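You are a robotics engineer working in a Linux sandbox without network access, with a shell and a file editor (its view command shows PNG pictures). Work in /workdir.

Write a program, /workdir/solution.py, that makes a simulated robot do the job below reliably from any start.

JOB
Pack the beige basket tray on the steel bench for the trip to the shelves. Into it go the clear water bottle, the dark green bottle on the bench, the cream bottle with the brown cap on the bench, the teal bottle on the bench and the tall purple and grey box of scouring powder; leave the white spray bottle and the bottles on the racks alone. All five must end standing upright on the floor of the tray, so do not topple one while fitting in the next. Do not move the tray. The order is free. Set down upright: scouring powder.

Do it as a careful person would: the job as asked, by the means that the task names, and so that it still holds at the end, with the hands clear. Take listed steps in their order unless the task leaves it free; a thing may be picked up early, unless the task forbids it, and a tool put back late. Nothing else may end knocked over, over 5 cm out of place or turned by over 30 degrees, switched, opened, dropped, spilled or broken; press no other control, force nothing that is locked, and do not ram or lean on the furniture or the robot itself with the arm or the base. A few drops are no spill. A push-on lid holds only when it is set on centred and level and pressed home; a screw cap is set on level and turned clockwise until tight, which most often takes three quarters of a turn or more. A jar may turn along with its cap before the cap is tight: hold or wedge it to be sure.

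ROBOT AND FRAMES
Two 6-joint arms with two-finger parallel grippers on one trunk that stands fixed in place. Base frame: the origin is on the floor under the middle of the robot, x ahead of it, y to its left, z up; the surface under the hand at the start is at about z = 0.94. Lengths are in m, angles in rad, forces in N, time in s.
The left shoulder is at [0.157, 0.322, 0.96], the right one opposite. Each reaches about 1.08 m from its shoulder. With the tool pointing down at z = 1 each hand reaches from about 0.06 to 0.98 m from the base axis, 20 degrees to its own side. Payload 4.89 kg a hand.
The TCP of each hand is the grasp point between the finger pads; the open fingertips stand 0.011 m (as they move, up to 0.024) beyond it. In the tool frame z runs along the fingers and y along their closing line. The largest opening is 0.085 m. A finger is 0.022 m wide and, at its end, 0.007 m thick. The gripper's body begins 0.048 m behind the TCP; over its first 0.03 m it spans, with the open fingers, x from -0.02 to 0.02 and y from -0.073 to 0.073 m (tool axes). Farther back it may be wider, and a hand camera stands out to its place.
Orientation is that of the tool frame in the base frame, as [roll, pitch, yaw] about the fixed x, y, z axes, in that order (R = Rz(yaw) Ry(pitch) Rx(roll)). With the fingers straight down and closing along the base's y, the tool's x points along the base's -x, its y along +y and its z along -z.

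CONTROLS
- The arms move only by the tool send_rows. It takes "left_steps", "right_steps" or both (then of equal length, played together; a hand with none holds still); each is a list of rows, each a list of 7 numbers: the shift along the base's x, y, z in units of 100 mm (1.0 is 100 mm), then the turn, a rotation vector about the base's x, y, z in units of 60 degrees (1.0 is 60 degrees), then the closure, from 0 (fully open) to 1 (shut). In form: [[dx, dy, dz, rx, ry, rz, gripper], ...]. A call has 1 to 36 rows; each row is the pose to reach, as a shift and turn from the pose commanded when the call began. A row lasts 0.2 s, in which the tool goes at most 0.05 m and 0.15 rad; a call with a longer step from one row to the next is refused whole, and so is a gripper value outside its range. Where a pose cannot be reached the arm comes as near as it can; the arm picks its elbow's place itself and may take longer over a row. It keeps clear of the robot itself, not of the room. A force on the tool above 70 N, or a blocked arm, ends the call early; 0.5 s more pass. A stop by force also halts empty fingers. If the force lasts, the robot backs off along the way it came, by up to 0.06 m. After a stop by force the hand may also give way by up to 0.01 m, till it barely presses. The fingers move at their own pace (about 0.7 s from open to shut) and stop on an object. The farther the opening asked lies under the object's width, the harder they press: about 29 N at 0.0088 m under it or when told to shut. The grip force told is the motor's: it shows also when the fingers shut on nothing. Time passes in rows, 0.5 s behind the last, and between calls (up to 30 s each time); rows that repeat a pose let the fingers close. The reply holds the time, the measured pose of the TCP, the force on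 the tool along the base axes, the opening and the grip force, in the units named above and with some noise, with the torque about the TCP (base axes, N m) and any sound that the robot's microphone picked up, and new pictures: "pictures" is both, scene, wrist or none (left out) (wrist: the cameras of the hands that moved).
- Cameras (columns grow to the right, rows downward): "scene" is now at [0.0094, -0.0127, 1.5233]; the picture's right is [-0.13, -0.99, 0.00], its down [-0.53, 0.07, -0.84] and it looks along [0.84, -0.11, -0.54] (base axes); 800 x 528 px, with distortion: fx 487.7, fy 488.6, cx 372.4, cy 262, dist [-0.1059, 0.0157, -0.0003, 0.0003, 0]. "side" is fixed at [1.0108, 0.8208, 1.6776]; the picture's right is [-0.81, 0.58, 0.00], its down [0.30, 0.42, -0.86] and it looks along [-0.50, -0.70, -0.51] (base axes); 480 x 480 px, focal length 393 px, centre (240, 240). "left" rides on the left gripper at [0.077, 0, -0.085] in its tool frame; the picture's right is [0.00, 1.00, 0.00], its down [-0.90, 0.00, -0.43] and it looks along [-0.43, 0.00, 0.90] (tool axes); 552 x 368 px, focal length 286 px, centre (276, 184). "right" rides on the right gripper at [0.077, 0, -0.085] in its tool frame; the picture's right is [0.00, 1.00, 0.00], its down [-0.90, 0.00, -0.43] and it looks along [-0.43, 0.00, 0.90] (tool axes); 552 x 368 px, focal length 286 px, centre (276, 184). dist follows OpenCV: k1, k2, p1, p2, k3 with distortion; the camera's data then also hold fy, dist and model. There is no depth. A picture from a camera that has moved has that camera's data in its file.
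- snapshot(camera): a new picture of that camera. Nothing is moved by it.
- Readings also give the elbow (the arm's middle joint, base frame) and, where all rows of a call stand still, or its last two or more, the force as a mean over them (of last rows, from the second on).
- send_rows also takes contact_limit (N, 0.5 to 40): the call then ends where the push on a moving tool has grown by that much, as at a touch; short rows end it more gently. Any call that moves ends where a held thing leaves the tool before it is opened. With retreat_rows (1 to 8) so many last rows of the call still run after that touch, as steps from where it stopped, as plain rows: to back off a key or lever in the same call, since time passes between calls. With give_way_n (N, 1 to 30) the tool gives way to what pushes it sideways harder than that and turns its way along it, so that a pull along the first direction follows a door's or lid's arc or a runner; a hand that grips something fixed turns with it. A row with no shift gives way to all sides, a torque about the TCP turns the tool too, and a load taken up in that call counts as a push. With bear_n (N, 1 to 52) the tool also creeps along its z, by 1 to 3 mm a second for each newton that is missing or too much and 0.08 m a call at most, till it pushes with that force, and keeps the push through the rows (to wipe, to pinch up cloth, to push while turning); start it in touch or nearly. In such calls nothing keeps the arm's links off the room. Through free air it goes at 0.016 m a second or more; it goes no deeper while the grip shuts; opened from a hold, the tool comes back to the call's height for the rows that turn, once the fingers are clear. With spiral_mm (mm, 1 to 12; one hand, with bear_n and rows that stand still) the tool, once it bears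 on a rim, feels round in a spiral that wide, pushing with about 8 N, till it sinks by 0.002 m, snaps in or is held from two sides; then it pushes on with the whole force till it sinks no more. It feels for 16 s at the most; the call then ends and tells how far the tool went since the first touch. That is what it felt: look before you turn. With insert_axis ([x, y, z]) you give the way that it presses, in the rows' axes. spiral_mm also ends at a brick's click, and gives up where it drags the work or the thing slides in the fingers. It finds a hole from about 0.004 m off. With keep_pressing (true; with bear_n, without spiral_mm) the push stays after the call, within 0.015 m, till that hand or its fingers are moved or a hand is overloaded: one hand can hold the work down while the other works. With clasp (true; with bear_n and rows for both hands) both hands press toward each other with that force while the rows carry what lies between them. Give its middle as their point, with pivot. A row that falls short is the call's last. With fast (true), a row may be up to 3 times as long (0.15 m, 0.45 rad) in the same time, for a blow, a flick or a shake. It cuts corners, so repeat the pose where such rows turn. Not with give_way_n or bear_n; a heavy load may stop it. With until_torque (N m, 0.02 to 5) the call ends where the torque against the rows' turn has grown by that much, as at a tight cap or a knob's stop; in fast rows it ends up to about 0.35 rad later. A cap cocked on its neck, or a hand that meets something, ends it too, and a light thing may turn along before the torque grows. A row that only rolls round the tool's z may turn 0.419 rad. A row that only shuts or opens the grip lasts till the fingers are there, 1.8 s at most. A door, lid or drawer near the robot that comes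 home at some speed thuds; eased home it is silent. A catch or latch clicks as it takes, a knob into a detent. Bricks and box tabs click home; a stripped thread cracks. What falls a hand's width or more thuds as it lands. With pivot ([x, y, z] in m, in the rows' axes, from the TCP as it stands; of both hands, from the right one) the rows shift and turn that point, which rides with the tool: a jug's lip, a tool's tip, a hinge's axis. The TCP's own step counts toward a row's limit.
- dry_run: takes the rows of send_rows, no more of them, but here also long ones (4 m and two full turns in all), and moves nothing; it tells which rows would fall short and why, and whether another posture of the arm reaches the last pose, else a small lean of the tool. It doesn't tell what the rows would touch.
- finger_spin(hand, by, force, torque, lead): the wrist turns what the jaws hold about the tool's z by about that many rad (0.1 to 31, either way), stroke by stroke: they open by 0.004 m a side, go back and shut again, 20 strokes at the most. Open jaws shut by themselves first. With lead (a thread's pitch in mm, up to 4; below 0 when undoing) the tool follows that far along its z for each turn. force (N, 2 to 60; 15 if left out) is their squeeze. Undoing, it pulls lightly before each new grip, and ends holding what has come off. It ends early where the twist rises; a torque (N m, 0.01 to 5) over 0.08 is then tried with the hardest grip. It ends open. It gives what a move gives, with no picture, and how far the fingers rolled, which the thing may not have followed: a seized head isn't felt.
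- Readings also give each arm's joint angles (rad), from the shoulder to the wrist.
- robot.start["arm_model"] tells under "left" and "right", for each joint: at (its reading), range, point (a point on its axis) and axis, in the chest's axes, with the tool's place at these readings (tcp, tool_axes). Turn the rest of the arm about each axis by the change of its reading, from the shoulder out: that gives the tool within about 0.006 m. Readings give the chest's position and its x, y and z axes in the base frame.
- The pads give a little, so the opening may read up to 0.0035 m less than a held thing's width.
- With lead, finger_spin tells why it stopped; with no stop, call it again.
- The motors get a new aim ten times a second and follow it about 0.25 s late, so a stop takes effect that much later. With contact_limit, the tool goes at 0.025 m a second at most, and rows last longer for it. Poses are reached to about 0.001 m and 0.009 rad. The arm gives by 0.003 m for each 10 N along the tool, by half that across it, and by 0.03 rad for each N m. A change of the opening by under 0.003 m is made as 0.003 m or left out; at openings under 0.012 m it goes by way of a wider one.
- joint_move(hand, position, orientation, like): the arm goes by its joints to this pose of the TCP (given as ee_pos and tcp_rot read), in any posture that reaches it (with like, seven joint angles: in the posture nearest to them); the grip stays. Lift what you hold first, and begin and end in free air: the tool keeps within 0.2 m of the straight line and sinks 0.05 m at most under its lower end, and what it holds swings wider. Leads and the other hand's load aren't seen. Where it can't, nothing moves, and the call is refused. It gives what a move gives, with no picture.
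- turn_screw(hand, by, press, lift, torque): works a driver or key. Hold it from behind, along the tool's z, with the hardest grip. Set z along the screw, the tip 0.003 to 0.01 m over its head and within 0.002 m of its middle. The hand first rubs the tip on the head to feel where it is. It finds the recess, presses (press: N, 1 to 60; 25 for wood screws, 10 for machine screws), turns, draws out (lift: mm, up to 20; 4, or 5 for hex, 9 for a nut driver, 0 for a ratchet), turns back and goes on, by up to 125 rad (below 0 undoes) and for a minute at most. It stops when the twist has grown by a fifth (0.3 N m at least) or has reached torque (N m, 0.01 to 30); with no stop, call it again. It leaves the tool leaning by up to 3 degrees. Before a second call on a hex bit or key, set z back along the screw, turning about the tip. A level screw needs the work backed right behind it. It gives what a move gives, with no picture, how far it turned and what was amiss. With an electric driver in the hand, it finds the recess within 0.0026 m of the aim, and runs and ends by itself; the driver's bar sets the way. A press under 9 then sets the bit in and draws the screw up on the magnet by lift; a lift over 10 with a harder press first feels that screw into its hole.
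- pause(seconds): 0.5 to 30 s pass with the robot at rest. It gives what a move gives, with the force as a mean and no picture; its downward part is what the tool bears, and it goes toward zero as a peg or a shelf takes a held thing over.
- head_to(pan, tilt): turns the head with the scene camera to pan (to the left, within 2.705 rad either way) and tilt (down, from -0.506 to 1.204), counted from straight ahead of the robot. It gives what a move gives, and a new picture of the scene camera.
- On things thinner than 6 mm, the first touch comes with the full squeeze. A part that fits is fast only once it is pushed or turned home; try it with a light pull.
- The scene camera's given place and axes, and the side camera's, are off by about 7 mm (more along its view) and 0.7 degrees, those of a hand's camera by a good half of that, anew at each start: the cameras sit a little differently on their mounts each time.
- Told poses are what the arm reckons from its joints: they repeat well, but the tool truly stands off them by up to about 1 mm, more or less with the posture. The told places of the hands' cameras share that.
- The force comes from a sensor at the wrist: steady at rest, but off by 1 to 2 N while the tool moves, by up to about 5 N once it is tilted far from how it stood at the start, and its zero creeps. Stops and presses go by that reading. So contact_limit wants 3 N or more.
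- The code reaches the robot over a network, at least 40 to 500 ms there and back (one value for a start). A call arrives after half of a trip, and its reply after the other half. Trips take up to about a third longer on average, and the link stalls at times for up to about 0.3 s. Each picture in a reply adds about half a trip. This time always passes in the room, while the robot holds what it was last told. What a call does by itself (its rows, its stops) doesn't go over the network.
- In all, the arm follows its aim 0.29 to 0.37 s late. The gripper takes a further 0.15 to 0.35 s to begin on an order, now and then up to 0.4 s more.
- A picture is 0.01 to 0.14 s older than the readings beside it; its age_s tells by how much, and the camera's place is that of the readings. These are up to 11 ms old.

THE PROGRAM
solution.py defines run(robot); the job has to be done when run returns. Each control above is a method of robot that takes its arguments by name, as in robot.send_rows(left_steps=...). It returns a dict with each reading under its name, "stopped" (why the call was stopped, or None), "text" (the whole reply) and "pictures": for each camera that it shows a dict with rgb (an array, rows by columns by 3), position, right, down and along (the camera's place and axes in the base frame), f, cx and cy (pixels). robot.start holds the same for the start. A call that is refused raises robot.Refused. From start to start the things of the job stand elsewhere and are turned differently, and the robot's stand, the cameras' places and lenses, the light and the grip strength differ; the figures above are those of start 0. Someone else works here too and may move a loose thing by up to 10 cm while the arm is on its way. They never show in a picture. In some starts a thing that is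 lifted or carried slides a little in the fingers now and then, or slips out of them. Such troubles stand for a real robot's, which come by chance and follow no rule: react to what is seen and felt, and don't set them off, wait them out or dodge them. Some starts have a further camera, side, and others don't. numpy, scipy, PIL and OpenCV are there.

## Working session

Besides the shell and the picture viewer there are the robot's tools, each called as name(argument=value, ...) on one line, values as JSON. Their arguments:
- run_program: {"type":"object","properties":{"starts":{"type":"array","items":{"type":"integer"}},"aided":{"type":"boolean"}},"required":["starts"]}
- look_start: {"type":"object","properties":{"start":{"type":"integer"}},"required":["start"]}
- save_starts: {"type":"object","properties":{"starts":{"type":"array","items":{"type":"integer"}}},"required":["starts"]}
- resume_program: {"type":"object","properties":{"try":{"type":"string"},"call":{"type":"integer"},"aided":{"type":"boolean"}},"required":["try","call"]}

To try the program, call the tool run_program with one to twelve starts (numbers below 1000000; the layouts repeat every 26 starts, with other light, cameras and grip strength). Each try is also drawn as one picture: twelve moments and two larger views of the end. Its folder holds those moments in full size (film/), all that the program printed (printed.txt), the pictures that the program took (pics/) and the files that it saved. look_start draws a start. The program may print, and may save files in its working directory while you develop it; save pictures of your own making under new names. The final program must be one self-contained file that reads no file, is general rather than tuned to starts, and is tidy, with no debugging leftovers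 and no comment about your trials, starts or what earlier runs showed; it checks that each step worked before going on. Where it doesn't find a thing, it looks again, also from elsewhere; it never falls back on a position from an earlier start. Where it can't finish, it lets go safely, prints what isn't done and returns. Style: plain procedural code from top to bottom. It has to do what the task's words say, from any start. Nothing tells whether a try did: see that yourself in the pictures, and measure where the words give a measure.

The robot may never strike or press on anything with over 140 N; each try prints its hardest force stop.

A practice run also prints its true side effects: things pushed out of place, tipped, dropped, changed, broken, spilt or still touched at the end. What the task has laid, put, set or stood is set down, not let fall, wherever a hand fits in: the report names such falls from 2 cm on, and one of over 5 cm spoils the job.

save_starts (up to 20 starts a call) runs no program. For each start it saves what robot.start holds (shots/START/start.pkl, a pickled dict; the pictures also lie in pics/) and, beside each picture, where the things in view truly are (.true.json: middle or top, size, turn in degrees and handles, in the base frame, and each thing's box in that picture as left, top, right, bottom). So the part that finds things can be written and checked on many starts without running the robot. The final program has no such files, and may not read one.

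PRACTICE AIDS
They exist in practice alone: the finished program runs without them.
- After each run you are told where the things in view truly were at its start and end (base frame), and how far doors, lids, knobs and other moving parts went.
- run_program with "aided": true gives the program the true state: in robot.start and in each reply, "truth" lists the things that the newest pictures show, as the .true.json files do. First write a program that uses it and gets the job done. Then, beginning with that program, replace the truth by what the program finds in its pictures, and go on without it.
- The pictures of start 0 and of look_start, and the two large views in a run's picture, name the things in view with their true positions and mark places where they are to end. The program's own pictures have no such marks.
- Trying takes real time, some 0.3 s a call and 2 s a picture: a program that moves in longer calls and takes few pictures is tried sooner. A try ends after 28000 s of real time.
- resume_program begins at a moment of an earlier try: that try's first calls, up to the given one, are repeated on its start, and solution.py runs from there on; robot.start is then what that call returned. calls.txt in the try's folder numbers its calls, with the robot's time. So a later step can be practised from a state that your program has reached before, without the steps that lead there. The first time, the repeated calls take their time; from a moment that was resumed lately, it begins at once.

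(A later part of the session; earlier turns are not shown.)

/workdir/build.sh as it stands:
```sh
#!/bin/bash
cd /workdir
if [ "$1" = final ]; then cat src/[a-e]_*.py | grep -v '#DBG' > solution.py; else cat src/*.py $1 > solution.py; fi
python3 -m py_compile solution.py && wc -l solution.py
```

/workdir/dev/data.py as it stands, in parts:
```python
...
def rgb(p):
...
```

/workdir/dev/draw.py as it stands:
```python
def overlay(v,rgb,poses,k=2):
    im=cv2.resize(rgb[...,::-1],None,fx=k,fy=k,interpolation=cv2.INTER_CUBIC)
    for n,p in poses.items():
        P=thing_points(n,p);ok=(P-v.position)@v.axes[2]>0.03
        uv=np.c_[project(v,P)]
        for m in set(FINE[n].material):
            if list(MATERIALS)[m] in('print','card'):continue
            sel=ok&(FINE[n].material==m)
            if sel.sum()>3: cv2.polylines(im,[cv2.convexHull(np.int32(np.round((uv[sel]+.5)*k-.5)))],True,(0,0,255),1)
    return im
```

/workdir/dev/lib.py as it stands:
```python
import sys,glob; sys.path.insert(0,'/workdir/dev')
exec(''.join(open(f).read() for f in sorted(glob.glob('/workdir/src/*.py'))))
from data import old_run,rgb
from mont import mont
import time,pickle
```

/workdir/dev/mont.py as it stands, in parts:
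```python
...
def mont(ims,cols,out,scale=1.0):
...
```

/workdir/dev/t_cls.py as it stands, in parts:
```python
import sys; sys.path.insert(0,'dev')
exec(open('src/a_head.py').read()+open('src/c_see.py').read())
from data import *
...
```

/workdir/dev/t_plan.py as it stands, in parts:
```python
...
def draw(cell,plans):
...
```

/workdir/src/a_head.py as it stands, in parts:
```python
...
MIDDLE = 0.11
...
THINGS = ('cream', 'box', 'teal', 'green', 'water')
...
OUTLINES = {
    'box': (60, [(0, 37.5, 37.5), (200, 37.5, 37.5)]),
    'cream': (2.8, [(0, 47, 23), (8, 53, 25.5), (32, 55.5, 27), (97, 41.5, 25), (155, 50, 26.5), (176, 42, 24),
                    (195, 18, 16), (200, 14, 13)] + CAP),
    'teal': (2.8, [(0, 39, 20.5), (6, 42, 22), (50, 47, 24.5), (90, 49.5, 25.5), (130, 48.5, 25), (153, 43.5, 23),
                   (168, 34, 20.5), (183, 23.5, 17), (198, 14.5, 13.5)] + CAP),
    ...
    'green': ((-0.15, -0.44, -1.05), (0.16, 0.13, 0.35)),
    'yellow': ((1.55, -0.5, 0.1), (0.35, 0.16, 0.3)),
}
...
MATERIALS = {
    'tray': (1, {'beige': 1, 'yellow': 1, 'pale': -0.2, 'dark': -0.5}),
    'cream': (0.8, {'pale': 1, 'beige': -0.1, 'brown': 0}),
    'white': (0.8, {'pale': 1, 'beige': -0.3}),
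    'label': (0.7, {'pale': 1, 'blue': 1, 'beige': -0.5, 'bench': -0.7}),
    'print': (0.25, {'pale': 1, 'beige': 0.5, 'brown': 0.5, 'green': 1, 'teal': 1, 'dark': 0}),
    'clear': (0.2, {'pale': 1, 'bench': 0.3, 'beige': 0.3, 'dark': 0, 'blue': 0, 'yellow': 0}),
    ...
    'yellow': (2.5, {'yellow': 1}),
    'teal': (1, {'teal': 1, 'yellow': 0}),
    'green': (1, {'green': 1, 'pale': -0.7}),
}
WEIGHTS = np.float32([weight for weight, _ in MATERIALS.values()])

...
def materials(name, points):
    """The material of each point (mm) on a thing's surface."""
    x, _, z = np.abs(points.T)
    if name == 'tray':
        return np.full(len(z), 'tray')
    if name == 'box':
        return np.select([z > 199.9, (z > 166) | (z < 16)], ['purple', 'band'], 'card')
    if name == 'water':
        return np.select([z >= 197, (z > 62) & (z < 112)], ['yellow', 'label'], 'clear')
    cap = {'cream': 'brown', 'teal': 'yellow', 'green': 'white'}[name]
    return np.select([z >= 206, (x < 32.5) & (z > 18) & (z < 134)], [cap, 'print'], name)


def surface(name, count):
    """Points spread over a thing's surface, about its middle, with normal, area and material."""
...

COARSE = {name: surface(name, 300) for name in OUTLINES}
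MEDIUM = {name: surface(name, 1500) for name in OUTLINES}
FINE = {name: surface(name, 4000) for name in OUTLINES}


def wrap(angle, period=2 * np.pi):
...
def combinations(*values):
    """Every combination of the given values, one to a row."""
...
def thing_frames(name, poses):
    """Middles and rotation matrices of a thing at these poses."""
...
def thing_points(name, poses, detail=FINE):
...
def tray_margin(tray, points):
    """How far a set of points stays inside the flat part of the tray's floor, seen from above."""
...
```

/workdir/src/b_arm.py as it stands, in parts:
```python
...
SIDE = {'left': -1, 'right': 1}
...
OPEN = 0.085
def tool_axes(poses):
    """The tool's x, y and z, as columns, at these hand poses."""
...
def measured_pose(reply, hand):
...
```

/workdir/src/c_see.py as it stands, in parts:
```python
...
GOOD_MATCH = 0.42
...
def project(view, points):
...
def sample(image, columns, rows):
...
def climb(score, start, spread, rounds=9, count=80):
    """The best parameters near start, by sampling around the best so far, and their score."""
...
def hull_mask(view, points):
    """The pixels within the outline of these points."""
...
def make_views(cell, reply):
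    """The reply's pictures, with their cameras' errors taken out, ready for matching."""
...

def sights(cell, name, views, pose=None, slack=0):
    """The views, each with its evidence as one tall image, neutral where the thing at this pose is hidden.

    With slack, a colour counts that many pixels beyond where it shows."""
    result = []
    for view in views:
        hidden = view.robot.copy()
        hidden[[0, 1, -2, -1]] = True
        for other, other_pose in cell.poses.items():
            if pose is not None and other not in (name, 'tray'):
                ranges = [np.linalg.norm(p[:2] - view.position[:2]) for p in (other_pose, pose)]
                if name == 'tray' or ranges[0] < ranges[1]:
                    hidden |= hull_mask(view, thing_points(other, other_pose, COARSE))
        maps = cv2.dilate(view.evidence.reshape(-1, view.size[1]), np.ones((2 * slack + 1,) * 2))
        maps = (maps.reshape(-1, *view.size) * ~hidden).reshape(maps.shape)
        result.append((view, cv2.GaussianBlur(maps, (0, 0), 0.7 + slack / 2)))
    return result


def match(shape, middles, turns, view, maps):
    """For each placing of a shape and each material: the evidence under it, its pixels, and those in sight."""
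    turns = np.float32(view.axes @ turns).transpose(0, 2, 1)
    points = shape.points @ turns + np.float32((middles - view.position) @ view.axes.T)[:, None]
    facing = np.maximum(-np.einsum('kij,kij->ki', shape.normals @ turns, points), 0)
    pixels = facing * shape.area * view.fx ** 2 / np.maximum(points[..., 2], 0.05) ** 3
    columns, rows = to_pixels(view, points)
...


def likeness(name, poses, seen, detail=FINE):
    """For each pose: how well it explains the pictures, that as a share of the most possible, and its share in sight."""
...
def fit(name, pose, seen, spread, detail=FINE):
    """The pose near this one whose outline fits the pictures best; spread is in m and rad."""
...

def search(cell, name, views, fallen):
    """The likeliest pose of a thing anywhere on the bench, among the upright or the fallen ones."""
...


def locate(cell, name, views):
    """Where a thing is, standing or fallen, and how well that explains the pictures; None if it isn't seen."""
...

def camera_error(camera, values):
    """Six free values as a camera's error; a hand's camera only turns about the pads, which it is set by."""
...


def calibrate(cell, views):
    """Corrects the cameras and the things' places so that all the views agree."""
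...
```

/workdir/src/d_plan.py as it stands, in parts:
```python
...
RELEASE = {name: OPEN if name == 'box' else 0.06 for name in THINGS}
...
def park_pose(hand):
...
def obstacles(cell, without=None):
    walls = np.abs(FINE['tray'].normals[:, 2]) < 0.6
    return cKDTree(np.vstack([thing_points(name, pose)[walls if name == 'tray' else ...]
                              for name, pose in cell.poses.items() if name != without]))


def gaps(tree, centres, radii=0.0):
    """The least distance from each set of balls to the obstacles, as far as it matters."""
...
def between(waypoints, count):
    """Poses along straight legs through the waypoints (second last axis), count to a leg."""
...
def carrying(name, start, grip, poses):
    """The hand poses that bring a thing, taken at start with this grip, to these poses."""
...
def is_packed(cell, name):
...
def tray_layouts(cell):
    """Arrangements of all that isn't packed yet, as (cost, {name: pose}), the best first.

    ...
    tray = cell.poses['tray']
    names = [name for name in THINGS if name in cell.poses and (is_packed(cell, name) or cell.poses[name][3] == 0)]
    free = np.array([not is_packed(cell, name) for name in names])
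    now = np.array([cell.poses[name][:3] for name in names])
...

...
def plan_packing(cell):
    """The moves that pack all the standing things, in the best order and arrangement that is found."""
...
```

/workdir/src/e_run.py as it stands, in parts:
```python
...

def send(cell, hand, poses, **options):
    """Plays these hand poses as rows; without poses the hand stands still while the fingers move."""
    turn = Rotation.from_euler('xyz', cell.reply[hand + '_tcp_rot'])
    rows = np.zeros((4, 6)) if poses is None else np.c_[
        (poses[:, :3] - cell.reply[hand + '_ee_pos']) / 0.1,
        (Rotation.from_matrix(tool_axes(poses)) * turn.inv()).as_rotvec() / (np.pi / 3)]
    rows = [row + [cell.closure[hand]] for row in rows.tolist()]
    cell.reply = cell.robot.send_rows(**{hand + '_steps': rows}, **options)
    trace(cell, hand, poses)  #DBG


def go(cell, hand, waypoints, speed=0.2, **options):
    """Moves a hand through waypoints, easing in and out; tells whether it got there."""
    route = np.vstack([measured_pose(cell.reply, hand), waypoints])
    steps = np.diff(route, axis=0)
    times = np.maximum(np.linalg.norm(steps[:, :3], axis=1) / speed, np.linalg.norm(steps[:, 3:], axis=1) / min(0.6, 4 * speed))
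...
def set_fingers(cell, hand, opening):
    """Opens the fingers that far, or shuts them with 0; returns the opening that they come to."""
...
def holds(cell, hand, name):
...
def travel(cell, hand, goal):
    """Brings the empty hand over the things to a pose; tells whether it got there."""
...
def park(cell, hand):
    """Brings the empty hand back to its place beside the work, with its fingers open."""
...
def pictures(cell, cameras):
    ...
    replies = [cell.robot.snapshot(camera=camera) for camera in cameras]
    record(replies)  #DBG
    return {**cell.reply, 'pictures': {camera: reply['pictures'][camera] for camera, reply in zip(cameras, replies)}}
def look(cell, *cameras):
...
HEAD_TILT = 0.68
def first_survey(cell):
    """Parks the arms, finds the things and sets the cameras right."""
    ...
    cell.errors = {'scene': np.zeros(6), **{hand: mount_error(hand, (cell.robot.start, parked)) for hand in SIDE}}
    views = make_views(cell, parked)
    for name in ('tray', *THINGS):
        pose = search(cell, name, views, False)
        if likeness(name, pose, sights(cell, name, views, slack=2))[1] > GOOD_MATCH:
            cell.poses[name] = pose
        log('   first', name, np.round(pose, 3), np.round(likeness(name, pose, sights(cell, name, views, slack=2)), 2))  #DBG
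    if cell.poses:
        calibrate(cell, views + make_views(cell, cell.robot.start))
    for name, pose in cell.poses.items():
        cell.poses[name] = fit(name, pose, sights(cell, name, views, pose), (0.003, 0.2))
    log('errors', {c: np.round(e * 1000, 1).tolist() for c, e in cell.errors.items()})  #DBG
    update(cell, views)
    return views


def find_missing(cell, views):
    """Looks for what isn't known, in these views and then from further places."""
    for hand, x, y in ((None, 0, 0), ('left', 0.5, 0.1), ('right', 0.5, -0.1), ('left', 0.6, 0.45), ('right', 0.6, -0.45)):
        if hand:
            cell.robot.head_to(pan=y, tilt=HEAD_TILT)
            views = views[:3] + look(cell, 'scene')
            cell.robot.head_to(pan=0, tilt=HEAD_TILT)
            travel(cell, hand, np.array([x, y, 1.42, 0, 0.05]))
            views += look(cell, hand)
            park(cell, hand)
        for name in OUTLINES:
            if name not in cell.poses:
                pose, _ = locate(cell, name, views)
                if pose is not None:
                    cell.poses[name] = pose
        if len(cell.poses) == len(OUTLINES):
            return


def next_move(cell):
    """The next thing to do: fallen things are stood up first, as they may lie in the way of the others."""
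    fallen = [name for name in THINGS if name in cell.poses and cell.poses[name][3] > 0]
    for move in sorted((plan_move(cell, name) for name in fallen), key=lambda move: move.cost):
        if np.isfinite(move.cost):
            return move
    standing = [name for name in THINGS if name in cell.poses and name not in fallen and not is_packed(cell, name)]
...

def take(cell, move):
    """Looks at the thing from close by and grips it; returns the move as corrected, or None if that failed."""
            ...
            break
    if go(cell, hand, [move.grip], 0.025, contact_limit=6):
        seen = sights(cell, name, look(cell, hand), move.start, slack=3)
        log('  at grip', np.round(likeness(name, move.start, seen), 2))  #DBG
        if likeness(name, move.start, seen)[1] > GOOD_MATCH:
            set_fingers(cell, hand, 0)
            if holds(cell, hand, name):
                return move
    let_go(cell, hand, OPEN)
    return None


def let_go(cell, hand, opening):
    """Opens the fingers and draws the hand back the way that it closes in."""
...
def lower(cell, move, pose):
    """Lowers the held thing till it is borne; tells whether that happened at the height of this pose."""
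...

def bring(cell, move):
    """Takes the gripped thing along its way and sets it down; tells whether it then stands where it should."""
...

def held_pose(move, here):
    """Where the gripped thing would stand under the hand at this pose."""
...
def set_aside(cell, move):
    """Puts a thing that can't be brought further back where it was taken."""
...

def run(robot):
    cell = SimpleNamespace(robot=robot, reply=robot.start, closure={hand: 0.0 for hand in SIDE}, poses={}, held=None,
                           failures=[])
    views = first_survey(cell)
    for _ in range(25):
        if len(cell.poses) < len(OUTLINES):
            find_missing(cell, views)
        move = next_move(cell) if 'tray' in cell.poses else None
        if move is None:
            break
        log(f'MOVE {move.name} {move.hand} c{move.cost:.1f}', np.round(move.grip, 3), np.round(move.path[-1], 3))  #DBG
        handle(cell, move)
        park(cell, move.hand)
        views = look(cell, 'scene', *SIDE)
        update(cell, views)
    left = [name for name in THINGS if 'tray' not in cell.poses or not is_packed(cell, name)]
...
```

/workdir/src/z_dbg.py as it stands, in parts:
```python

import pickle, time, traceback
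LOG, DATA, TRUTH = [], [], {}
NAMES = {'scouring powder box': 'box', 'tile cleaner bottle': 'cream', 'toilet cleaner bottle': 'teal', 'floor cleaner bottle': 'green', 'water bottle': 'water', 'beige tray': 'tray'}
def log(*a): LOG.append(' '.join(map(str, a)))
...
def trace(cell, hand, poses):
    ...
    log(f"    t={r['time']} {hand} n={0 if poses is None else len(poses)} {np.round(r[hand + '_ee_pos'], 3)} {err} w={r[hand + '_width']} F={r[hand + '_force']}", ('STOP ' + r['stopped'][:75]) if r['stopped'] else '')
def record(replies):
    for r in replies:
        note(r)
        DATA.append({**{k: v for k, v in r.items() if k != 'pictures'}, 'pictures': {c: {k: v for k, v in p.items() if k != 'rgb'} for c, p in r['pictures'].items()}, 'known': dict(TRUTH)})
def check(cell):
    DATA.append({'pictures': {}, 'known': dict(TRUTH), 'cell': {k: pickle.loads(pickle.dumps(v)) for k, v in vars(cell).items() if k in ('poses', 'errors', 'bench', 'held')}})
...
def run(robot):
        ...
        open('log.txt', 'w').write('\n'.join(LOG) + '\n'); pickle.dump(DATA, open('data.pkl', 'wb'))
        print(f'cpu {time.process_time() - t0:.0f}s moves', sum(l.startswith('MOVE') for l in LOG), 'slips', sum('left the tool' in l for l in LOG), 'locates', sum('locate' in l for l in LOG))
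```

```bash
cd /workdir && cat > dev/load.py <<'EOF'
import pickle,glob,json
def fake_reply():
    r={}
    for h in SIDE:
        p=park_pose(h);r[h+'_ee_pos']=p[:3];r[h+'_tcp_rot']=Rotation.from_matrix(tool_axes(p)).as_euler('xyz');r[h+'_width']=0.085
    return r
def moments(d):
    """yields (cell, reply-with-pictures, truth) at each check"""
    files={}
    for f in glob.glob(d+'/pics/*.json'):
        if 'true' in f: continue
        c=json.load(open(f));files[(f.split('_')[-1][:-5],round(c['age_s'],3),*np.round(c['position'],4))]=f.replace('.json','.png')
    pics={};state=None
    for r in pickle.load(open(d+'/data.pkl','rb')):
        if 'cell' in r:
            cell=SimpleNamespace(**r['cell']);cell.failures=[]
            cell.reply=state or fake_reply()
            if pics: last=pics
            yield cell,{**cell.reply,'pictures':{c:rgb(p) for c,p in last.items()}},r['known'];pics={}
        else:
            if r.get('state'): state=r['state'];pics={} if r.get('first') else pics
            for cam,p in r['pictures'].items():
                p['file']=files[(cam,round(p['age_s'],3),*np.round(p['position'],4))];pics[cam]=p
def true_pose(n,t):
    c=(t.get('centre') or t['top']);return np.array([c[0],c[1],np.radians(t['yaw']),0,0,0])
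EOF
cat >> dev/lib.py <<'EOF'
exec(open('/workdir/dev/load.py').read());exec(open('/workdir/dev/draw.py').read())
EOF
cat > dev/t_mat.py <<'EOF'
exec(open('dev/lib.py').read())
ims=[]
for d,name in [a.split(':') for a in sys.argv[1:]]:
    cell,reply,T=next(moments(d));views=make_views(cell,reply);pose=cell.poses[name]
    for v,sight in zip(views,sights(cell,name,views,pose)):
        e,p,s=match(FINE[name],*thing_frames(name,pose),*sight)[:,0]
        print(d[-8:],v.camera,{m:(round(float(e[k]/(s[k]+1)),2),int(s[k])) for k,m in enumerate(MATERIALS) if p[k]>0})
        u,w=np.ravel(project(v,np.r_[pose[:2],1.05])).astype(int)
        im=cv2.copyMakeBorder(reply['pictures'][v.camera]['rgb'][...,::-1],100,100,100,100,0)
        if 0<u<v.size[1] and 0<w<v.size[0]: ims.append(cv2.resize(im[w+30:w+170,u+30:u+170],None,fx=2,fy=2))
mont(ims,4,'dev/m.png')
EOF
python3 dev/t_mat.py runs/010_start116:green runs/010_start119:green runs/009_start8:green runs/010_start117:cream
```

```text
start116 scene {'white': (0.0, 0), 'print': (0.61, 1399), 'green': (0.57, 861)}
start116 left {'white': (0.0, 0), 'print': (0.59, 1014), 'green': (0.38, 1327)}
start116 right {'white': (0.75, 686), 'print': (0.26, 39), 'green': (0.2, 2821)}
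start119 scene {'white': (0.78, 799), 'print': (-0.1, 468), 'green': (0.84, 5642)}
start119 left {'white': (0.87, 162), 'print': (0.27, 924), 'green': (0.7, 1948)}
start119 right {'white': (0.83, 555), 'print': (0.55, 1241), 'green': (0.72, 2727)}
9_start8 scene {'white': (0.75, 814), 'print': (0.58, 871), 'green': (0.73, 5837)}
9_start8 left {'white': (0.81, 191), 'print': (0.25, 467), 'green': (0.76, 1764)}
9_start8 right {'white': (0.78, 560), 'print': (0.54, 1115), 'green': (0.69, 2775)}
start117 scene {'cream': (0.6, 2068), 'print': (0.63, 942), 'brown': (0.6, 201)}
start117 left {'cream': (0.8, 1030), 'print': (0.64, 324), 'brown': (0.62, 146)}
start117 right {'cream': (0.86, 1040), 'print': (0.66, 87), 'brown': (0.35, 116)}
```

View /workdir/dev/m.png

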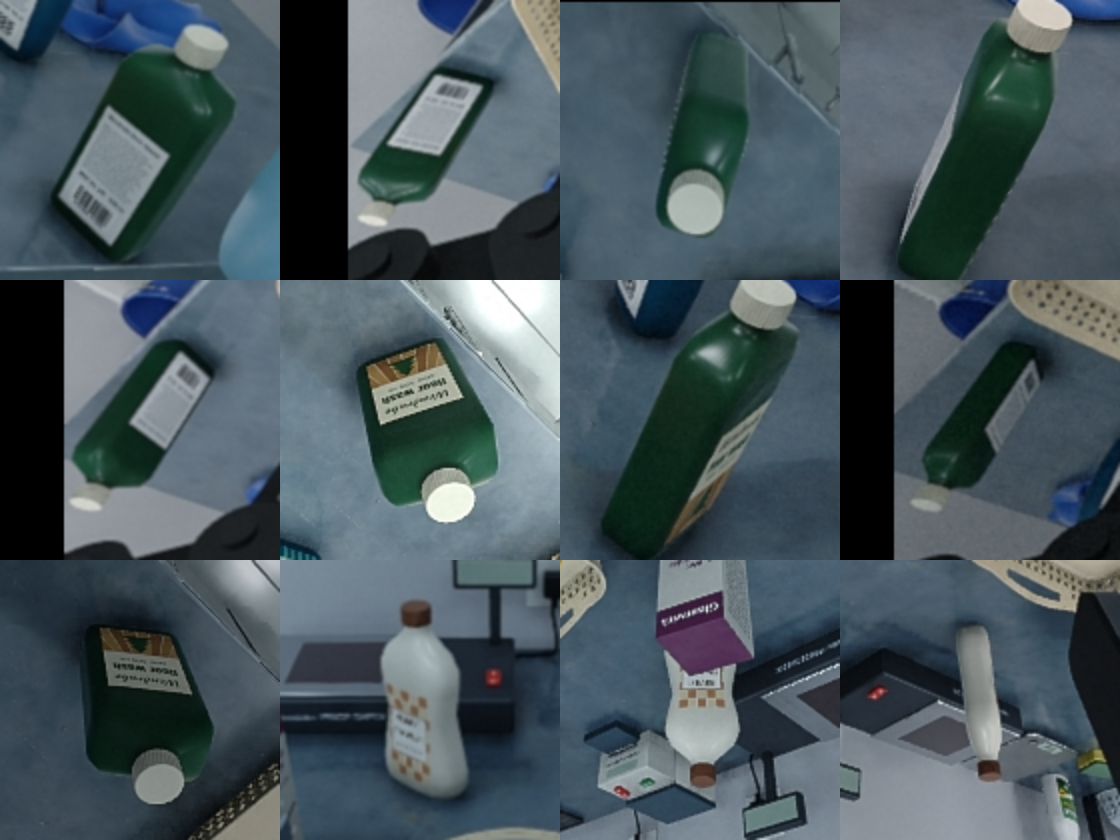

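```bash
cd /workdir && cat > dev/t_col.py <<'EOF'
exec(open('dev/lib.py').read())
C={}
for d in sorted(glob.glob('runs/009_*')+glob.glob('runs/010_*')):
    cell,reply,T=next(moments(d));views=make_views(cell,reply)
    for name in ('green','cream','teal'):
        pose=cell.poses[name];(m,),(R,)=thing_frames(name,pose);sh=MEDIUM[name]
        P=sh.points@R.T+m;N=sh.normals@R.T
        for v,(vv,maps) in zip(views,sights(cell,name,views,pose)):
            ray=v.position-P;ray/=np.linalg.norm(ray,axis=1)[:,None];f=(ray*N).sum(1)
            u,w=project(v,P);ok=(f>0.25)&(sh.material==list(MATERIALS).index(name))&(w>0)&(w<v.size[0]-1)
            ok&=sample(maps[-v.size[0]:],u,w)[0]>0.9
            hull=cv2.erode(hull_mask(v,P).astype('u1'),np.ones((11,11),'u1'));ok&=sample(np.float32(hull),u,w)[0]>0.9
            if ok.sum()>5: C.setdefault(name,[]).append((d[-3:],v.camera,sample(v.colours,u[ok],w[ok])[0]-cell.bench[v.camera],sample(v.evidence[list(MATERIALS).index(name)],u[ok],w[ok])[0]))
np.set_printoptions(precision=2,suppress=True)
for n,L in C.items():
    A=np.vstack([l[2] for l in L]);E=np.concatenate([l[3] for l in L])
    print(n,'all',np.percentile(A,[5,25,50,75,95],axis=0).T,'bad share',(E<0.2).mean(),'bad',np.percentile(A[E<0.2],[10,50,90],axis=0).T,sep='\n')
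    for l in sorted(L,key=lambda l:l[3].mean())[:5]: print('  ',l[0],l[1],len(l[3]),l[3].mean().round(2),np.median(l[2],0))
EOF
python3 dev/t_col.py
```

```text
green
all
[[-0.32 -0.24 -0.15 -0.    0.28]
 [-0.57 -0.5  -0.42 -0.29 -0.01]
 [-1.32 -1.17 -0.95 -0.61  0.19]]
bad share
0.18745017651748092
bad
[[ 0.    0.2   0.31]
 [-0.19 -0.05  0.01]
 [-0.62 -0.05  0.44]]
   107 scene 245 -1.0 [ 0.01  0.01 -0.04]
   116 right 181 0.01 [-0.01 -0.16 -0.36]
   rt7 left 15 0.05 [ 0.06 -0.35 -0.84]
   116 left 111 0.48 [-0.13 -0.4  -0.93]
   116 scene 19 0.48 [-0.03 -0.44 -1.03]
cream
all
[[ 0.27  0.29  0.31  0.33  0.4 ]
 [-0.01  0.    0.01  0.01  0.03]
 [ 0.13  0.38  0.47  0.55  0.66]]
bad share
0.04150779896013865
bad
[[-0.26  0.48  0.69]
 [-0.31  0.03  0.07]
 [-0.54 -0.19  0.36]]
   107 scene 230 -0.35 [ 0.22 -0.14  0.02]
   117 scene 248 0.6 [0.4  0.02 0.55]
   t59 scene 261 0.78 [0.36 0.01 0.55]
   108 scene 259 0.79 [0.36 0.01 0.55]
   107 left 193 0.8 [ 0.33 -0.    0.43]
teal
all
[[-1.27 -1.09 -0.94 -0.61  0.4 ]
 [-0.37 -0.3  -0.25 -0.18 -0.05]
 [-1.11 -0.87 -0.7  -0.48 -0.02]]
bad share
0.18710992230289136
bad
[[-0.38  0.01  0.82]
 [-0.27 -0.1   0.01]
 [-0.62 -0.16  0.11]]
   107 scene 139 -0.95 [ 0.2   0.02 -0.05]
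   109 left 147 0.32 [-0.6  -0.18 -0.46]
   110 left 171 0.43 [-0.77 -0.2  -0.65]
   t59 scene 111 0.52 [-0.64 -0.2  -0.47]
   rt7 scene 118 0.53 [-0.74 -0.25 -0.54]
```

```bash
cd /workdir && python3 - <<'EOF'
p='src/a_head.py'; s=open(p).read()
s=s.replace("""    'yellow': ((1.55""","""    'sheen': ((-0.06, -0.22, -0.5), (0.12, 0.07, 0.25)),
    'yellow': ((1.55""")
s=s.replace("'green': (1, {'green': 1, 'pale': -0.7})","'green': (1, {'green': 1, 'sheen': 1, 'pale': -0.7})")
s=s.replace("'teal': (1, {'teal': 1, 'yellow': 0})","'teal': (1, {'teal': 1, 'sheen': 0, 'yellow': 0})")
s=s.replace("'green': 1, 'teal': 1, 'dark': 0})","'green': 1, 'sheen': 1, 'teal': 1, 'dark': 0})")
open(p,'w').write(s)
p='dev/load.py'; s=open(p).read()
s=s.replace("""files[(f.split('_')[-1][:-5],round(c['age_s'],3),*np.round(c['position'],4))]=f.replace('.json','.png')""","""files.setdefault((f.split('_')[-1][:-5],round(c['age_s'],3),*np.round(c['position'],4)),[]).append(f.replace('.json','.png'))""")
s=s.replace("for f in glob.glob(d+'/pics/*.json')","for f in sorted(glob.glob(d+'/pics/*.json'))")
s=s.replace("*np.round(p['position'],4))];pics","*np.round(p['position'],4))].pop(0);pics")
open(p,'w').write(s)
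EOF
cat > dev/t_fp.py <<'EOF'
exec(open('dev/lib.py').read())
for d in sys.argv[1:]:
    cell,reply,T=next(moments(d));views=make_views(cell,reply);txt=''
    for name in THINGS:
        pose=cell.poses[name];sc,q,_=likeness(name,pose,sights(cell,name,views,pose))
        vs=[SimpleNamespace(**{**vars(v),'evidence':np.where(hull_mask(v,thing_points(name,pose))&(np.arange(len(v.evidence))<len(MATERIALS))[:,None,None],np.float32(-1),v.evidence)}) for v in views]
        LOG.clear();locate(cell,name,vs)
        txt+=f' {name} {sc:.0f} q{q:.2f} ['+' '.join(' '.join(l.split(']')[1].split()) for l in LOG)+']'
    print(d[-3:],txt,flush=True)
EOF
time python3 dev/t_fp.py runs/010_start{107,110,116,119,121} runs/009_start{8,9}
```

```text
107  cream 129 q0.67 [39 q0.38 s1.00 26 q0.57 s0.32] box 196 q0.81 [69 q0.47 s1.00 88 q0.67 s1.00] teal 108 q0.76 [0 q0.00 s0.00 -4 q-0.02 s1.00] green 116 q0.78 [-26 q-0.19 s1.00 17 q0.13 s1.00] water 154 q0.74 [-6 q-0.18 s1.00 57 q0.48 s1.00]
110  cream 115 q0.63 [8 q0.06 s1.00 38 q0.21 s0.87] box 239 q0.81 [6 q0.04 s1.00 78 q0.55 s1.00] teal 145 q0.67 [0 q0.00 s0.00 -0 q-0.00 s1.00] green 119 q0.74 [-27 q-0.23 s1.00 -1 q-0.01 s1.00] water 104 q0.76 [-0 q-0.09 s0.02 49 q0.49 s1.00]
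116  cream 112 q0.62 [12 q0.10 s0.82 55 q0.39 s0.85] box 141 q0.75 [-11 q-0.70 s0.05 42 q0.34 s1.00] teal 140 q0.77 [0 q0.00 s0.00 -19 q-0.16 s1.00] green 87 q0.64 [-19 q-0.16 s1.00 11 q0.10 s1.00] water 109 q0.76 [0 q0.01 s0.01 29 q0.34 s1.00]
119  cream 135 q0.67 [54 q0.44 s1.00 56 q0.42 s1.00] box 171 q0.78 [52 q0.34 s1.00 98 q0.58 s1.00] teal 162 q0.81 [0 q0.03 s0.00 -7 q-0.04 s0.99] green 190 q0.79 [2 q0.02 s1.00 12 q0.09 s1.00] water 73 q0.70 [-0 q-0.00 s0.00 46 q0.39 s1.00]
121  cream 113 q0.64 [48 q0.44 s1.00 41 q0.32 s0.80] box 172 q0.72 [61 q0.39 s1.00 86 q0.62 s1.00] teal 133 q0.67 [0 q0.00 s0.00 8 q0.05 s1.00] green 91 q0.69 [-22 q-0.23 s1.00 17 q0.17 s1.00] water 121 q0.79 [17 q0.16 s1.00 55 q0.57 s1.00]
rt8  cream 141 q0.71 [8 q0.06 s1.00 69 q0.45 s0.78] box 265 q0.80 [49 q0.38 s1.00 106 q0.70 s1.00] teal 176 q0.84 [3 q0.39 s0.10 -4 q-0.02 s1.00] green 189 q0.78 [-22 q-0.16 s1.00 15 q0.11 s1.00] water 121 q0.78 [7 q0.09 s1.00 51 q0.43 s1.00]
rt9  cream 135 q0.69 [29 q0.33 s1.00 54 q0.44 s1.00] box 176 q0.79 [53 q0.38 s1.00 101 q0.65 s1.00] teal 105 q0.77 [1 q0.25 s0.06 -10 q-0.06 s1.00] green 68 q0.59 [-29 q-0.21 s1.00 17 q0.13 s1.00] water 157 q0.68 [-58 q-0.60 s1.00 44 q0.42 s0.99]
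real	3m7.486s
user	6m3.588s
sys	0m0.615s
```

```bash
cd /workdir && python3 - <<'EOF'
def sub(p,a,b,new,incl=False):
    s=open(p).read(); i=s.index(a); j=s.index(b,i) if b else len(s)
    open(p,'w').write(s[:i]+new+s[j:])
def rep(p,a,b):
    s=open(p).read(); assert a in s,a; open(p,'w').write(s.replace(a,b))
A,C,D,E,Z='src/a_head.py','src/c_see.py','src/d_plan.py','src/e_run.py','src/z_dbg.py'
rep(A,"WEIGHTS = np","""TOP_MATERIAL = {'box': 'purple', 'cream': 'brown', 'teal': 'yellow', 'green': 'white', 'water': 'yellow', 'tray': 'tray'}
WEIGHTS = np""")
rep(A,"""    cap = {'cream': 'brown', 'teal': 'yellow', 'green': 'white'}[name]
    return np.select([z >= 206, (x < 32.5) & (z > 18) & (z < 134)], [cap, 'print'], name)""",
"""    return np.select([z >= 206, (x < 32.5) & (z > 18) & (z < 134)], [TOP_MATERIAL[name], 'print'], name)""")
rep(A,'''COARSE = {''','''def top_part(name, shape):
    """The cap of a bottle or the head of the box, in the one colour that tells it from other pale things."""
    part = shape.points[:, 2] + MIDDLE > {'box': 0.17, 'water': 0.197, 'tray': 0}.get(name, 0.206)
    return SimpleNamespace(points=shape.points[part], normals=shape.normals[part], area=shape.area[part],
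                           material=np.full(part.sum(), list(MATERIALS).index(TOP_MATERIAL[name])))


COARSE = {''')
rep(A,"""FINE = {name: surface(name, 4000) for name in OUTLINES}
""","""FINE = {name: surface(name, 4000) for name in OUTLINES}
TOPS = {name: top_part(name, shape) for name, shape in FINE.items()}
""")

sub(C,"def sights(","def match(",'''def sights(cell, name, views, pose=None, slack=0):
    """The views, each with its evidence as one tall image, neutral where the thing at this pose is hidden.

    Without a pose, all the other things count as hiding it. With slack, a colour counts that many
    pixels beyond where it shows."""
    result = []
    for view in views:
        hidden = view.robot.copy()
        hidden[[0, 1, -2, -1]] = True
        for other, place in cell.poses.items():
            in_front = pose is None or name == 'tray' or \\
                np.linalg.norm(place[:2] - view.position[:2]) < np.linalg.norm(pose[:2] - view.position[:2])
            if in_front and other not in (name, 'tray'):
                hidden |= hull_mask(view, thing_points(other, place, COARSE))
        maps = cv2.dilate(view.evidence.reshape(-1, view.size[1]), np.ones((2 * slack + 1,) * 2))
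        maps = (maps.reshape(-1, *view.size) * ~hidden).reshape(maps.shape)
        result.append((view, cv2.GaussianBlur(maps, (0, 0), 0.7 + slack / 2)))
    return result


''')
sub(C,"def search(","def camera_error(",'''def is_shown(name, pose, seen):
    """Whether the pictures show the thing at this pose, its top included."""
    _, quality, share = likeness(name, pose, seen)
    _, top_quality, top_share = likeness(name, pose, seen, TOPS)
    log(f'    shown {name} q{quality:.2f}/{share:.2f} top {top_quality:.2f}/{top_share:.2f}')  #DBG
    return quality > GOOD_MATCH and share > 0.3 and top_quality > -0.1 and top_share > 0.1


def search(cell, name, views, fallen, around=None):
    """The likeliest poses of a thing, among the upright or the fallen ones, around a place or anywhere."""
    xs, ys = np.arange(0.3, 1.16, 0.018), np.arange(-0.8, 0.8, 0.018)
    yaws = {'water': [0], 'box': [0, 0.8], 'tray': np.arange(8) * np.pi / 8}.get(name, np.arange(4) * np.pi / 4)
    if fallen:
        poses = combinations(xs[::2], ys[::2], [0] if name in ('box', 'water') else [0, np.pi / 2],
                             (0.3, 0.7, 1.15, np.pi / 2, 1.9), np.arange(16) * np.pi / 8, 0)
        poses[:, 2] += poses[:, 4]
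    else:
        poses = combinations(xs, ys, yaws, 0, 0, 0)
    if around is not None:
        poses = poses[np.linalg.norm(poses[:, :2] - around[:2], axis=1) < 0.3]
    seen = sights(cell, name, views, slack=2)
    scores = np.concatenate([likeness(name, part, seen, COARSE)[0] for part in np.array_split(poses, len(poses) // 300 + 1)])
    found = []
    for _ in range(min(len(poses), 10 if fallen else 3)):
        pose = poses[scores.argmax()]
        near = np.linalg.norm(poses[:, :2] - pose[:2], axis=1) < 0.06
        scores[near & (np.abs(wrap(poses[:, 4] - pose[4])) < 0.5) & (poses[:, 3] == pose[3])] = -np.inf
        spread = [0.012, 0.012, 0.25, 0.15 * fallen, 0.15 * fallen, 0]
        found.append(climb(lambda tries: likeness(name, tries, seen, COARSE)[0], pose, spread, 6))
    return [pose for pose, _ in sorted(found, key=lambda pair: -pair[1])]


def can_rest(cell, name, pose):
    """Whether a thing could stay as it is: one that leans only a little needs something to lean on."""
    return pose[3] == 0 or pose[3] > 0.45 or pose[3] > 0.1 and gaps(obstacles(cell, name), thing_points(name, pose)) < 0.008


def locate(cell, name, views, around=None):
    """Where a thing is, standing or fallen, and how well that explains the pictures; None if it isn't seen."""
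    best, best_score = None, 0
    for fallen in (False,) if name == 'tray' else (False, True):
        to_beat = 1.15 * best_score
        for pose in search(cell, name, views, fallen, around)[:3]:
            pose = fit(name, pose, sights(cell, name, views, pose), (0.005, 0.15), MEDIUM)
            seen = sights(cell, name, views, pose)
            score = likeness(name, pose, seen)[0]
            log('   locate', name, fallen, np.round(pose, 3), f'{score:.0f}')  #DBG
            if score > max(to_beat, best_score) and is_shown(name, pose, seen) and can_rest(cell, name, pose):
                best, best_score = pose, score
    return best, best_score


def update(cell, views, focus=None):
    """Checks each thing against new views and refines the one in focus; tells whether something has changed."""
    changed = False
    names = [name for name in cell.poses if name != cell.held]
    matches = {name: likeness(name, cell.poses[name], sights(cell, name, views, cell.poses[name])) for name in names}
    log('  look', [v.camera for v in views], ' '.join(f'{n} q{m[1]:.2f}/{m[2]:.2f}' for n, m in matches.items()))  #DBG
    for name in sorted(names, key=lambda name: matches[name][1]):
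        pose = cell.poses[name]
        seen = sights(cell, name, views, pose)
        score, quality, share = likeness(name, pose, seen)
        if share < 0.3:
            continue
        near = fit(name, pose, seen, (0.005, 0.12), FINE if name == focus else MEDIUM)
        shift = np.linalg.norm(near[:2] - pose[:2])
        if name == focus and shift < (0.03 if pose[3] else 0.015) and is_shown(name, near, seen):
            log('   refit', name, np.round((near - pose) * 1000))  #DBG
            cell.poses[name] = near
        elif name == focus or quality < 0.3 or shift > 0.011 and likeness(name, near, seen)[0] > 1.15 * score:
            found, found_score = locate(cell, name, views, pose)
            if found is not None and found_score > 1.15 * score:
                log('   MOVED', name, np.round(found, 3))  #DBG
                cell.poses[name], changed = found, True
            elif name == focus or quality < 0.15:
                log('   LOST', name)  #DBG
                cell.lost.add(name)
                changed |= name == focus
        else:
            cell.lost.discard(name)
    check(cell)  #DBG
    return changed


''')

rep(D,'''    return cKDTree(np.vstack([thing_points(name, pose)[walls if name == 'tray' else ...]
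                              for name, pose in cell.poses.items() if name != without]))''',
'''    return cKDTree(np.vstack([np.zeros(3)] + [thing_points(name, pose)[walls if name == 'tray' else ...]
                                              for name, pose in cell.poses.items() if name != without]))''')
rep(D,'''    names = [name for name in THINGS if name in cell.poses and (is_packed(cell, name) or cell.poses[name][3] == 0)]
    free = np.array([not is_packed(cell, name) for name in names])''','''    names = [name for name in THINGS if name in cell.poses and cell.poses[name][3] == 0]
    free = np.array([name not in cell.placed for name in names])''')
rep(D,"Arrangements of all that isn't packed yet","Arrangements of all that stands and isn't placed yet")

sub(E,"def send(","def go(",'''def send(cell, hand, poses, **options):
    """Plays these hand poses as rows; without poses the hand stands still while the fingers move."""
    turn = Rotation.from_euler('xyz', cell.reply[hand + '_tcp_rot'])
    rows = np.zeros((4, 6)) if poses is None else np.c_[
        (poses[:, :3] - cell.reply[hand + '_ee_pos']) / 0.1,
        (Rotation.from_matrix(tool_axes(poses)) * turn.inv()).as_rotvec() / (np.pi / 3)]
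    rows = [row + [cell.closure[hand]] for row in rows.tolist()]
    try:
        cell.reply = cell.robot.send_rows(**{hand + '_steps': rows}, **options)
    except cell.robot.Refused as refusal:
        cell.reply = {**cell.reply, 'stopped': f'refused: {refusal}'}
    trace(cell, hand, poses)  #DBG


''')
rep(E,"record(replies)  #DBG","record(cell, replies)  #DBG")
sub(E,"    views = make_views(cell, parked)","def take(",'''    views = make_views(cell, parked)
    for name in ('tray', *THINGS):
        seen = sights(cell, name, views, slack=3)
        for pose in search(cell, name, views, False):
            if name not in cell.poses and is_shown(name, pose, seen):
                cell.poses[name] = pose
    if cell.poses:
        calibrate(cell, views + make_views(cell, cell.robot.start))
    for name, pose in cell.poses.items():
        cell.poses[name] = fit(name, pose, sights(cell, name, views, pose), (0.003, 0.2))
    log('errors', {c: np.round(e * 1000, 1).tolist() for c, e in cell.errors.items()})  #DBG
    return views


def survey(cell, views):
    """Checks all things in the views from the parked hands, and looks from further places for any that are lost."""
    last_seen = {name: cell.poses.pop(name) for name in cell.dropped}
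    cell.dropped.clear()
    update(cell, views)
    last_seen.update({name: cell.poses.pop(name) for name in cell.lost if name in cell.poses})
    cell.lost.clear()
    further = []
    for hand, x, y in ((None, 0, 0), ('left', 0.5, 0.1), ('right', 0.5, -0.1), ('left', 0.6, 0.45), ('right', 0.6, -0.45)):
        missing = [name for name in ('tray', *THINGS) if name not in cell.poses]
        if hand and missing:
            cell.robot.head_to(pan=y, tilt=HEAD_TILT)
            further = look(cell, 'scene')
            cell.robot.head_to(pan=0, tilt=HEAD_TILT)
            travel(cell, hand, np.array([x, y, 1.42, 0, 0.05]))
            further += look(cell, hand)
            park(cell, hand)
        for name in missing:
            pose, _ = locate(cell, name, views + further, last_seen.get(name) if abs(y) < 0.3 else None)
            if pose is not None:
                log('   FOUND', name, np.round(pose, 3))  #DBG
                cell.poses[name] = pose
                check(cell)  #DBG


def next_move(cell):
    """The next thing to do: fallen things are stood up first, as they may lie in the way of the others."""
    fallen = [name for name in THINGS if name in cell.poses and cell.poses[name][3] > 0]
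    for move in sorted((plan_move(cell, name) for name in fallen), key=lambda move: move.cost):
        if np.isfinite(move.cost):
            return move
    standing = {name for name in THINGS if name in cell.poses and name not in fallen}
    packed = {name for name in standing if is_packed(cell, name)}
    for placed in (cell.placed & packed, packed):
        cell.placed = placed
        moves = plan_packing(cell) if standing - placed else []
        if moves:
            return moves[0]
    return None


''')
sub(E,"    if go(cell, hand, [move.grip], 0.025","def let_go(",'''    if go(cell, hand, [move.grip], 0.025, contact_limit=6):
        if is_shown(name, move.start, sights(cell, name, look(cell, hand), move.start, slack=3)):
            set_fingers(cell, hand, 0)
            if holds(cell, hand, name):
                return move
    let_go(cell, hand, OPEN)
    return None


''')
sub(E,"def bring(","def held_pose(",'''def unchanged(cell, move, pose):
    """Looks round with the thing held at this pose; tells whether all else is still as it was."""
    cell.poses[move.name] = pose
    return not update(cell, look(cell, move.hand, 'scene'))


def bring(cell, move):
    """Takes the gripped thing along its way and sets it down; tells whether it then stands where it should."""
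    name, hand = move.name, move.hand
    if move.start[3] > 0:
        return carry(cell, move, move.path[1:-1], 0.06) and lower(cell, move, move.path[-1])
    for _ in range(4):
        if not carry(cell, move, move.path[1:2], 0.05):
            return False
        if unchanged(cell, move, move.path[1]):
            if not carry(cell, move, between(move.path[1:4], 4), 0.1):
                return False
            if unchanged(cell, move, move.path[3]):
                if lower(cell, move, move.path[4]):
                    cell.placed.add(name)
                    return True
                if not carry(cell, move, move.path[3:4], 0.05):
                    return False
                update(cell, look(cell, hand, 'scene'), 'tray')
        held = (hand, carrying(name, move.start, move.grip, cell.poses[name]))
        move = min((plan_move(cell, name, layout[name], held=held) for _, layout in tray_layouts(cell)[:4]), key=lambda m: m.cost)
        if not np.isfinite(move.cost):
            return False
    return False


def handle(cell, planned):
    """Does one move from the grip to the release, and leaves the hand empty whatever happens."""
    name, hand = planned.name, planned.hand
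    move = take(cell, planned)
    if move is None:
        cell.failures.append(planned)
        return
    cell.held = name
    cell.placed.discard(name)
    done = bring(cell, move)
    if not done and set_fingers(cell, hand, 0) > 0.01:
        cell.failures.append(planned)
        set_aside(cell, move)
    cell.held = None
    cell.poses[name] = held_pose(move, measured_pose(cell.reply, hand))
    if not done:
        cell.dropped.add(name)
    if cell.reply[hand + '_width'] > 0.01:
        let_go(cell, hand, RELEASE[name])
    log('  handled', name, done, np.round(cell.poses[name], 3))  #DBG


''')
sub(E,"def run(",None,'''def run(robot):
    cell = SimpleNamespace(robot=robot, reply=robot.start, closure={hand: 0.0 for hand in SIDE}, poses={}, held=None,
                           placed=set(), dropped=set(), lost=set(), failures=[])
    survey(cell, first_survey(cell))
    for _ in range(25):
        move = next_move(cell) if 'tray' in cell.poses else None
        if move is None:
            break
        log(f'MOVE {move.name} {move.hand} c{move.cost:.1f}', np.round(move.grip, 3), np.round(move.path[-1], 3))  #DBG
        handle(cell, move)
        park(cell, move.hand)
        survey(cell, look(cell, 'scene', *SIDE))
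    left = [name for name in THINGS if 'tray' not in cell.poses or not is_packed(cell, name)]
    print('Not standing in the tray: ' + ', '.join(left) if left else 'All five things stand upright in the tray.')
''')
rep(Z,"def record(replies):\n    for r in replies:","def record(cell, replies):\n    for r in replies:")
rep(Z,"'known': dict(TRUTH)})\ndef check","'known': dict(TRUTH), 'first': r is replies[0], 'state': {k: v for k, v in cell.reply.items() if k.endswith(('ee_pos', 'tcp_rot', 'width'))}})\ndef check")
rep(Z,"import pickle, time, traceback","import pickle, time, traceback\nnp.set_printoptions(suppress=True)")
rep(Z,"""'locates', sum('locate' in l for l in LOG))""","""' '.join(l.split()[0] + ':' + l.split()[1] for l in LOG if l.startswith(('   MOVED', '   LOST', '   FOUND'))))""")
rep('dev/load.py',"cell.failures=[]","cell.failures=[];cell.lost=set();cell.placed=set();cell.dropped=set()")
EOF
cat > dev/h_drop.py <<'EOF'


# practice harness: lets things fall on purpose
HR = SimpleNamespace(rng=None, left=2)
real_carry = carry
def carry(cell, move, poses, speed):
    if HR.rng is None: HR.rng = np.random.default_rng(int(cell.robot.start['pictures']['scene']['f'] * 1000) + SEED); HR.turn = HR.rng.integers(0, 4); HR.n = 0
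    if speed != 0.1 or HR.left == 0: return real_carry(cell, move, poses, speed)
    HR.n += 1
    if HR.n <= HR.turn: return real_carry(cell, move, poses, speed)
    HR.left -= 1; HR.turn = HR.n + HR.rng.integers(1, 3)
    path = between(np.array(poses), 8); hand = move.hand
    margin = tray_margin(cell.poses['tray'], path[:, None, :3])
    mode = HR.rng.choice(MODES)
    if mode == 'rim':
        k = max(2, int(np.argmax(margin > HR.rng.uniform(-0.06, 0.015))))
        real_carry(cell, move, path[:k], speed)
    else:
        k = max(2, int(HR.rng.uniform(0, 0.7) * np.argmax(margin > -0.05)))
        real_carry(cell, move, path[:k], speed)
        here = measured_pose(cell.reply, hand)
        go(cell, hand, [here + (0, 0, -0.06, 0, 0.5 * (1 if here[4] < 0.35 and HR.rng.random() < 0.6 else -1))], 0.1)
    log('DROP', move.name, mode)
    cell.closure[hand] = 0.0; send(cell, hand, None)
    here = measured_pose(cell.reply, hand)
    go(cell, hand, [here + (0, 0, 0.04, 0, 0)], 0.1)
    set_fingers(cell, hand, 0)
    return False
SEED, MODES = 0, ['rim', 'tilt']
EOF
./build.sh dev/h_drop.py; time python3 dev/t_fp.py runs/010_start{107,119} runs/009_start8 2>&1 | cut -c1-100
```

```text
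1179 solution.py
Traceback (most recent call last):
  File "/workdir/dev/t_fp.py", line 8, in <module>
    txt+=f' {name} {sc:.0f} q{q:.2f} ['+' '.join(' '.join(l.split(']')[1].split()) for l in LOG)+']'
                                        ~~~~~~~~^^^^^^^^^^^^^^^^^^^^^^^^^^^^^^^^^^^^^^^^^^^^^^^^
  File "/workdir/dev/t_fp.py", line 8, in <genexpr>
    txt+=f' {name} {sc:.0f} q{q:.2f} ['+' '.join(' '.join(l.split(']')[1].split()) for l in LOG)+']'
                                                          ~~~~~~~~~~~~^^^
IndexError: list index out of range
real	0m10.359s
user	0m18.762s
sys	0m0.433s
```

```bash
cd /workdir && cat > dev/t_fp.py <<'EOF'
exec(open('dev/lib.py').read())
for d in sys.argv[1:]:
    cell,reply,T=next(moments(d));views=make_views(cell,reply);txt=''
    for name in THINGS:
        pose=cell.poses[name];sc,q,_=likeness(name,pose,sights(cell,name,views,pose));tq=likeness(name,pose,sights(cell,name,views,pose),TOPS)[1]
        vs=[SimpleNamespace(**{**vars(v),'evidence':np.where(hull_mask(v,thing_points(name,pose))&(np.arange(len(v.evidence))<len(MATERIALS))[:,None,None],np.float32(-1),v.evidence)}) for v in views]
        LOG.clear();t0=time.time();f,s=locate(cell,name,vs,pose)
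        tops=[l.split()[-1].split('/')[0] for l in LOG if 'shown' in l and float(l.split()[2][1:].split('/')[0])>0.35]
        txt+=f' {name} {sc:.0f} q{q:.2f} t{tq:.2f} [{"FP%.0f"%s if f is not None else ""} {" ".join(tops)}]'
    print(d[-3:],txt,f'{time.time()-t0:.1f}s',flush=True)
EOF
time OMP_NUM_THREADS=1 OPENBLAS_NUM_THREADS=1 python3 dev/t_fp.py runs/010_start{107,119,121,116} runs/009_start8 2>&1 | cut -c1-260
```

```text
107  cream 129 q0.67 t0.62 [ ] box 196 q0.81 t0.88 [ 0.00 -0.15 -0.17 -0.51 0.00] teal 108 q0.76 t0.78 [ ] green 116 q0.78 t0.74 [ 0.81 0.81 0.79] water 154 q0.74 t0.86 [ 0.00 0.00 -0.81] 2.1s
119  cream 135 q0.67 t0.45 [ -0.96] box 171 q0.78 t0.22 [ -0.98 -0.98 -0.98 -0.98 -0.98] teal 162 q0.81 t0.90 [ ] green 190 q0.79 t0.80 [ 0.86 0.86 0.86] water 73 q0.70 t0.87 [ 0.00 0.00 -0.16 -0.00 -0.23] 2.1s
121  cream 113 q0.64 t0.42 [ ] box 172 q0.72 t0.11 [ -0.98 -0.98 -0.98 -0.98 -0.98 -0.98] teal 133 q0.67 t0.80 [ ] green 91 q0.69 t0.80 [ 0.80 0.80 0.80] water 121 q0.79 t0.90 [ -0.06 -0.13 -0.02 0.00 -0.25] 2.1s
116  cream 112 q0.62 t0.26 [ -0.95 -0.95 -0.94] box 141 q0.75 t0.79 [ -0.98 -0.97 -0.96 -0.98 -0.98 -0.98] teal 140 q0.77 t0.87 [ ] green 87 q0.64 t0.72 [ 0.84 0.84 0.84] water 109 q0.76 t0.85 [ 0.00 0.00 -0.14 -0.21 -0.06] 2.2s
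rt8  cream 141 q0.71 t0.53 [ -0.97 -0.90 -0.97] box 265 q0.80 t0.77 [ -0.01 -0.01 -0.16] teal 176 q0.84 t0.91 [ ] green 189 q0.78 t0.76 [ 0.89 0.89 0.89] water 121 q0.78 t0.90 [ 0.00 0.00 0.00] 2.5s
real	1m10.139s
user	1m11.259s
sys	0m2.505s
```

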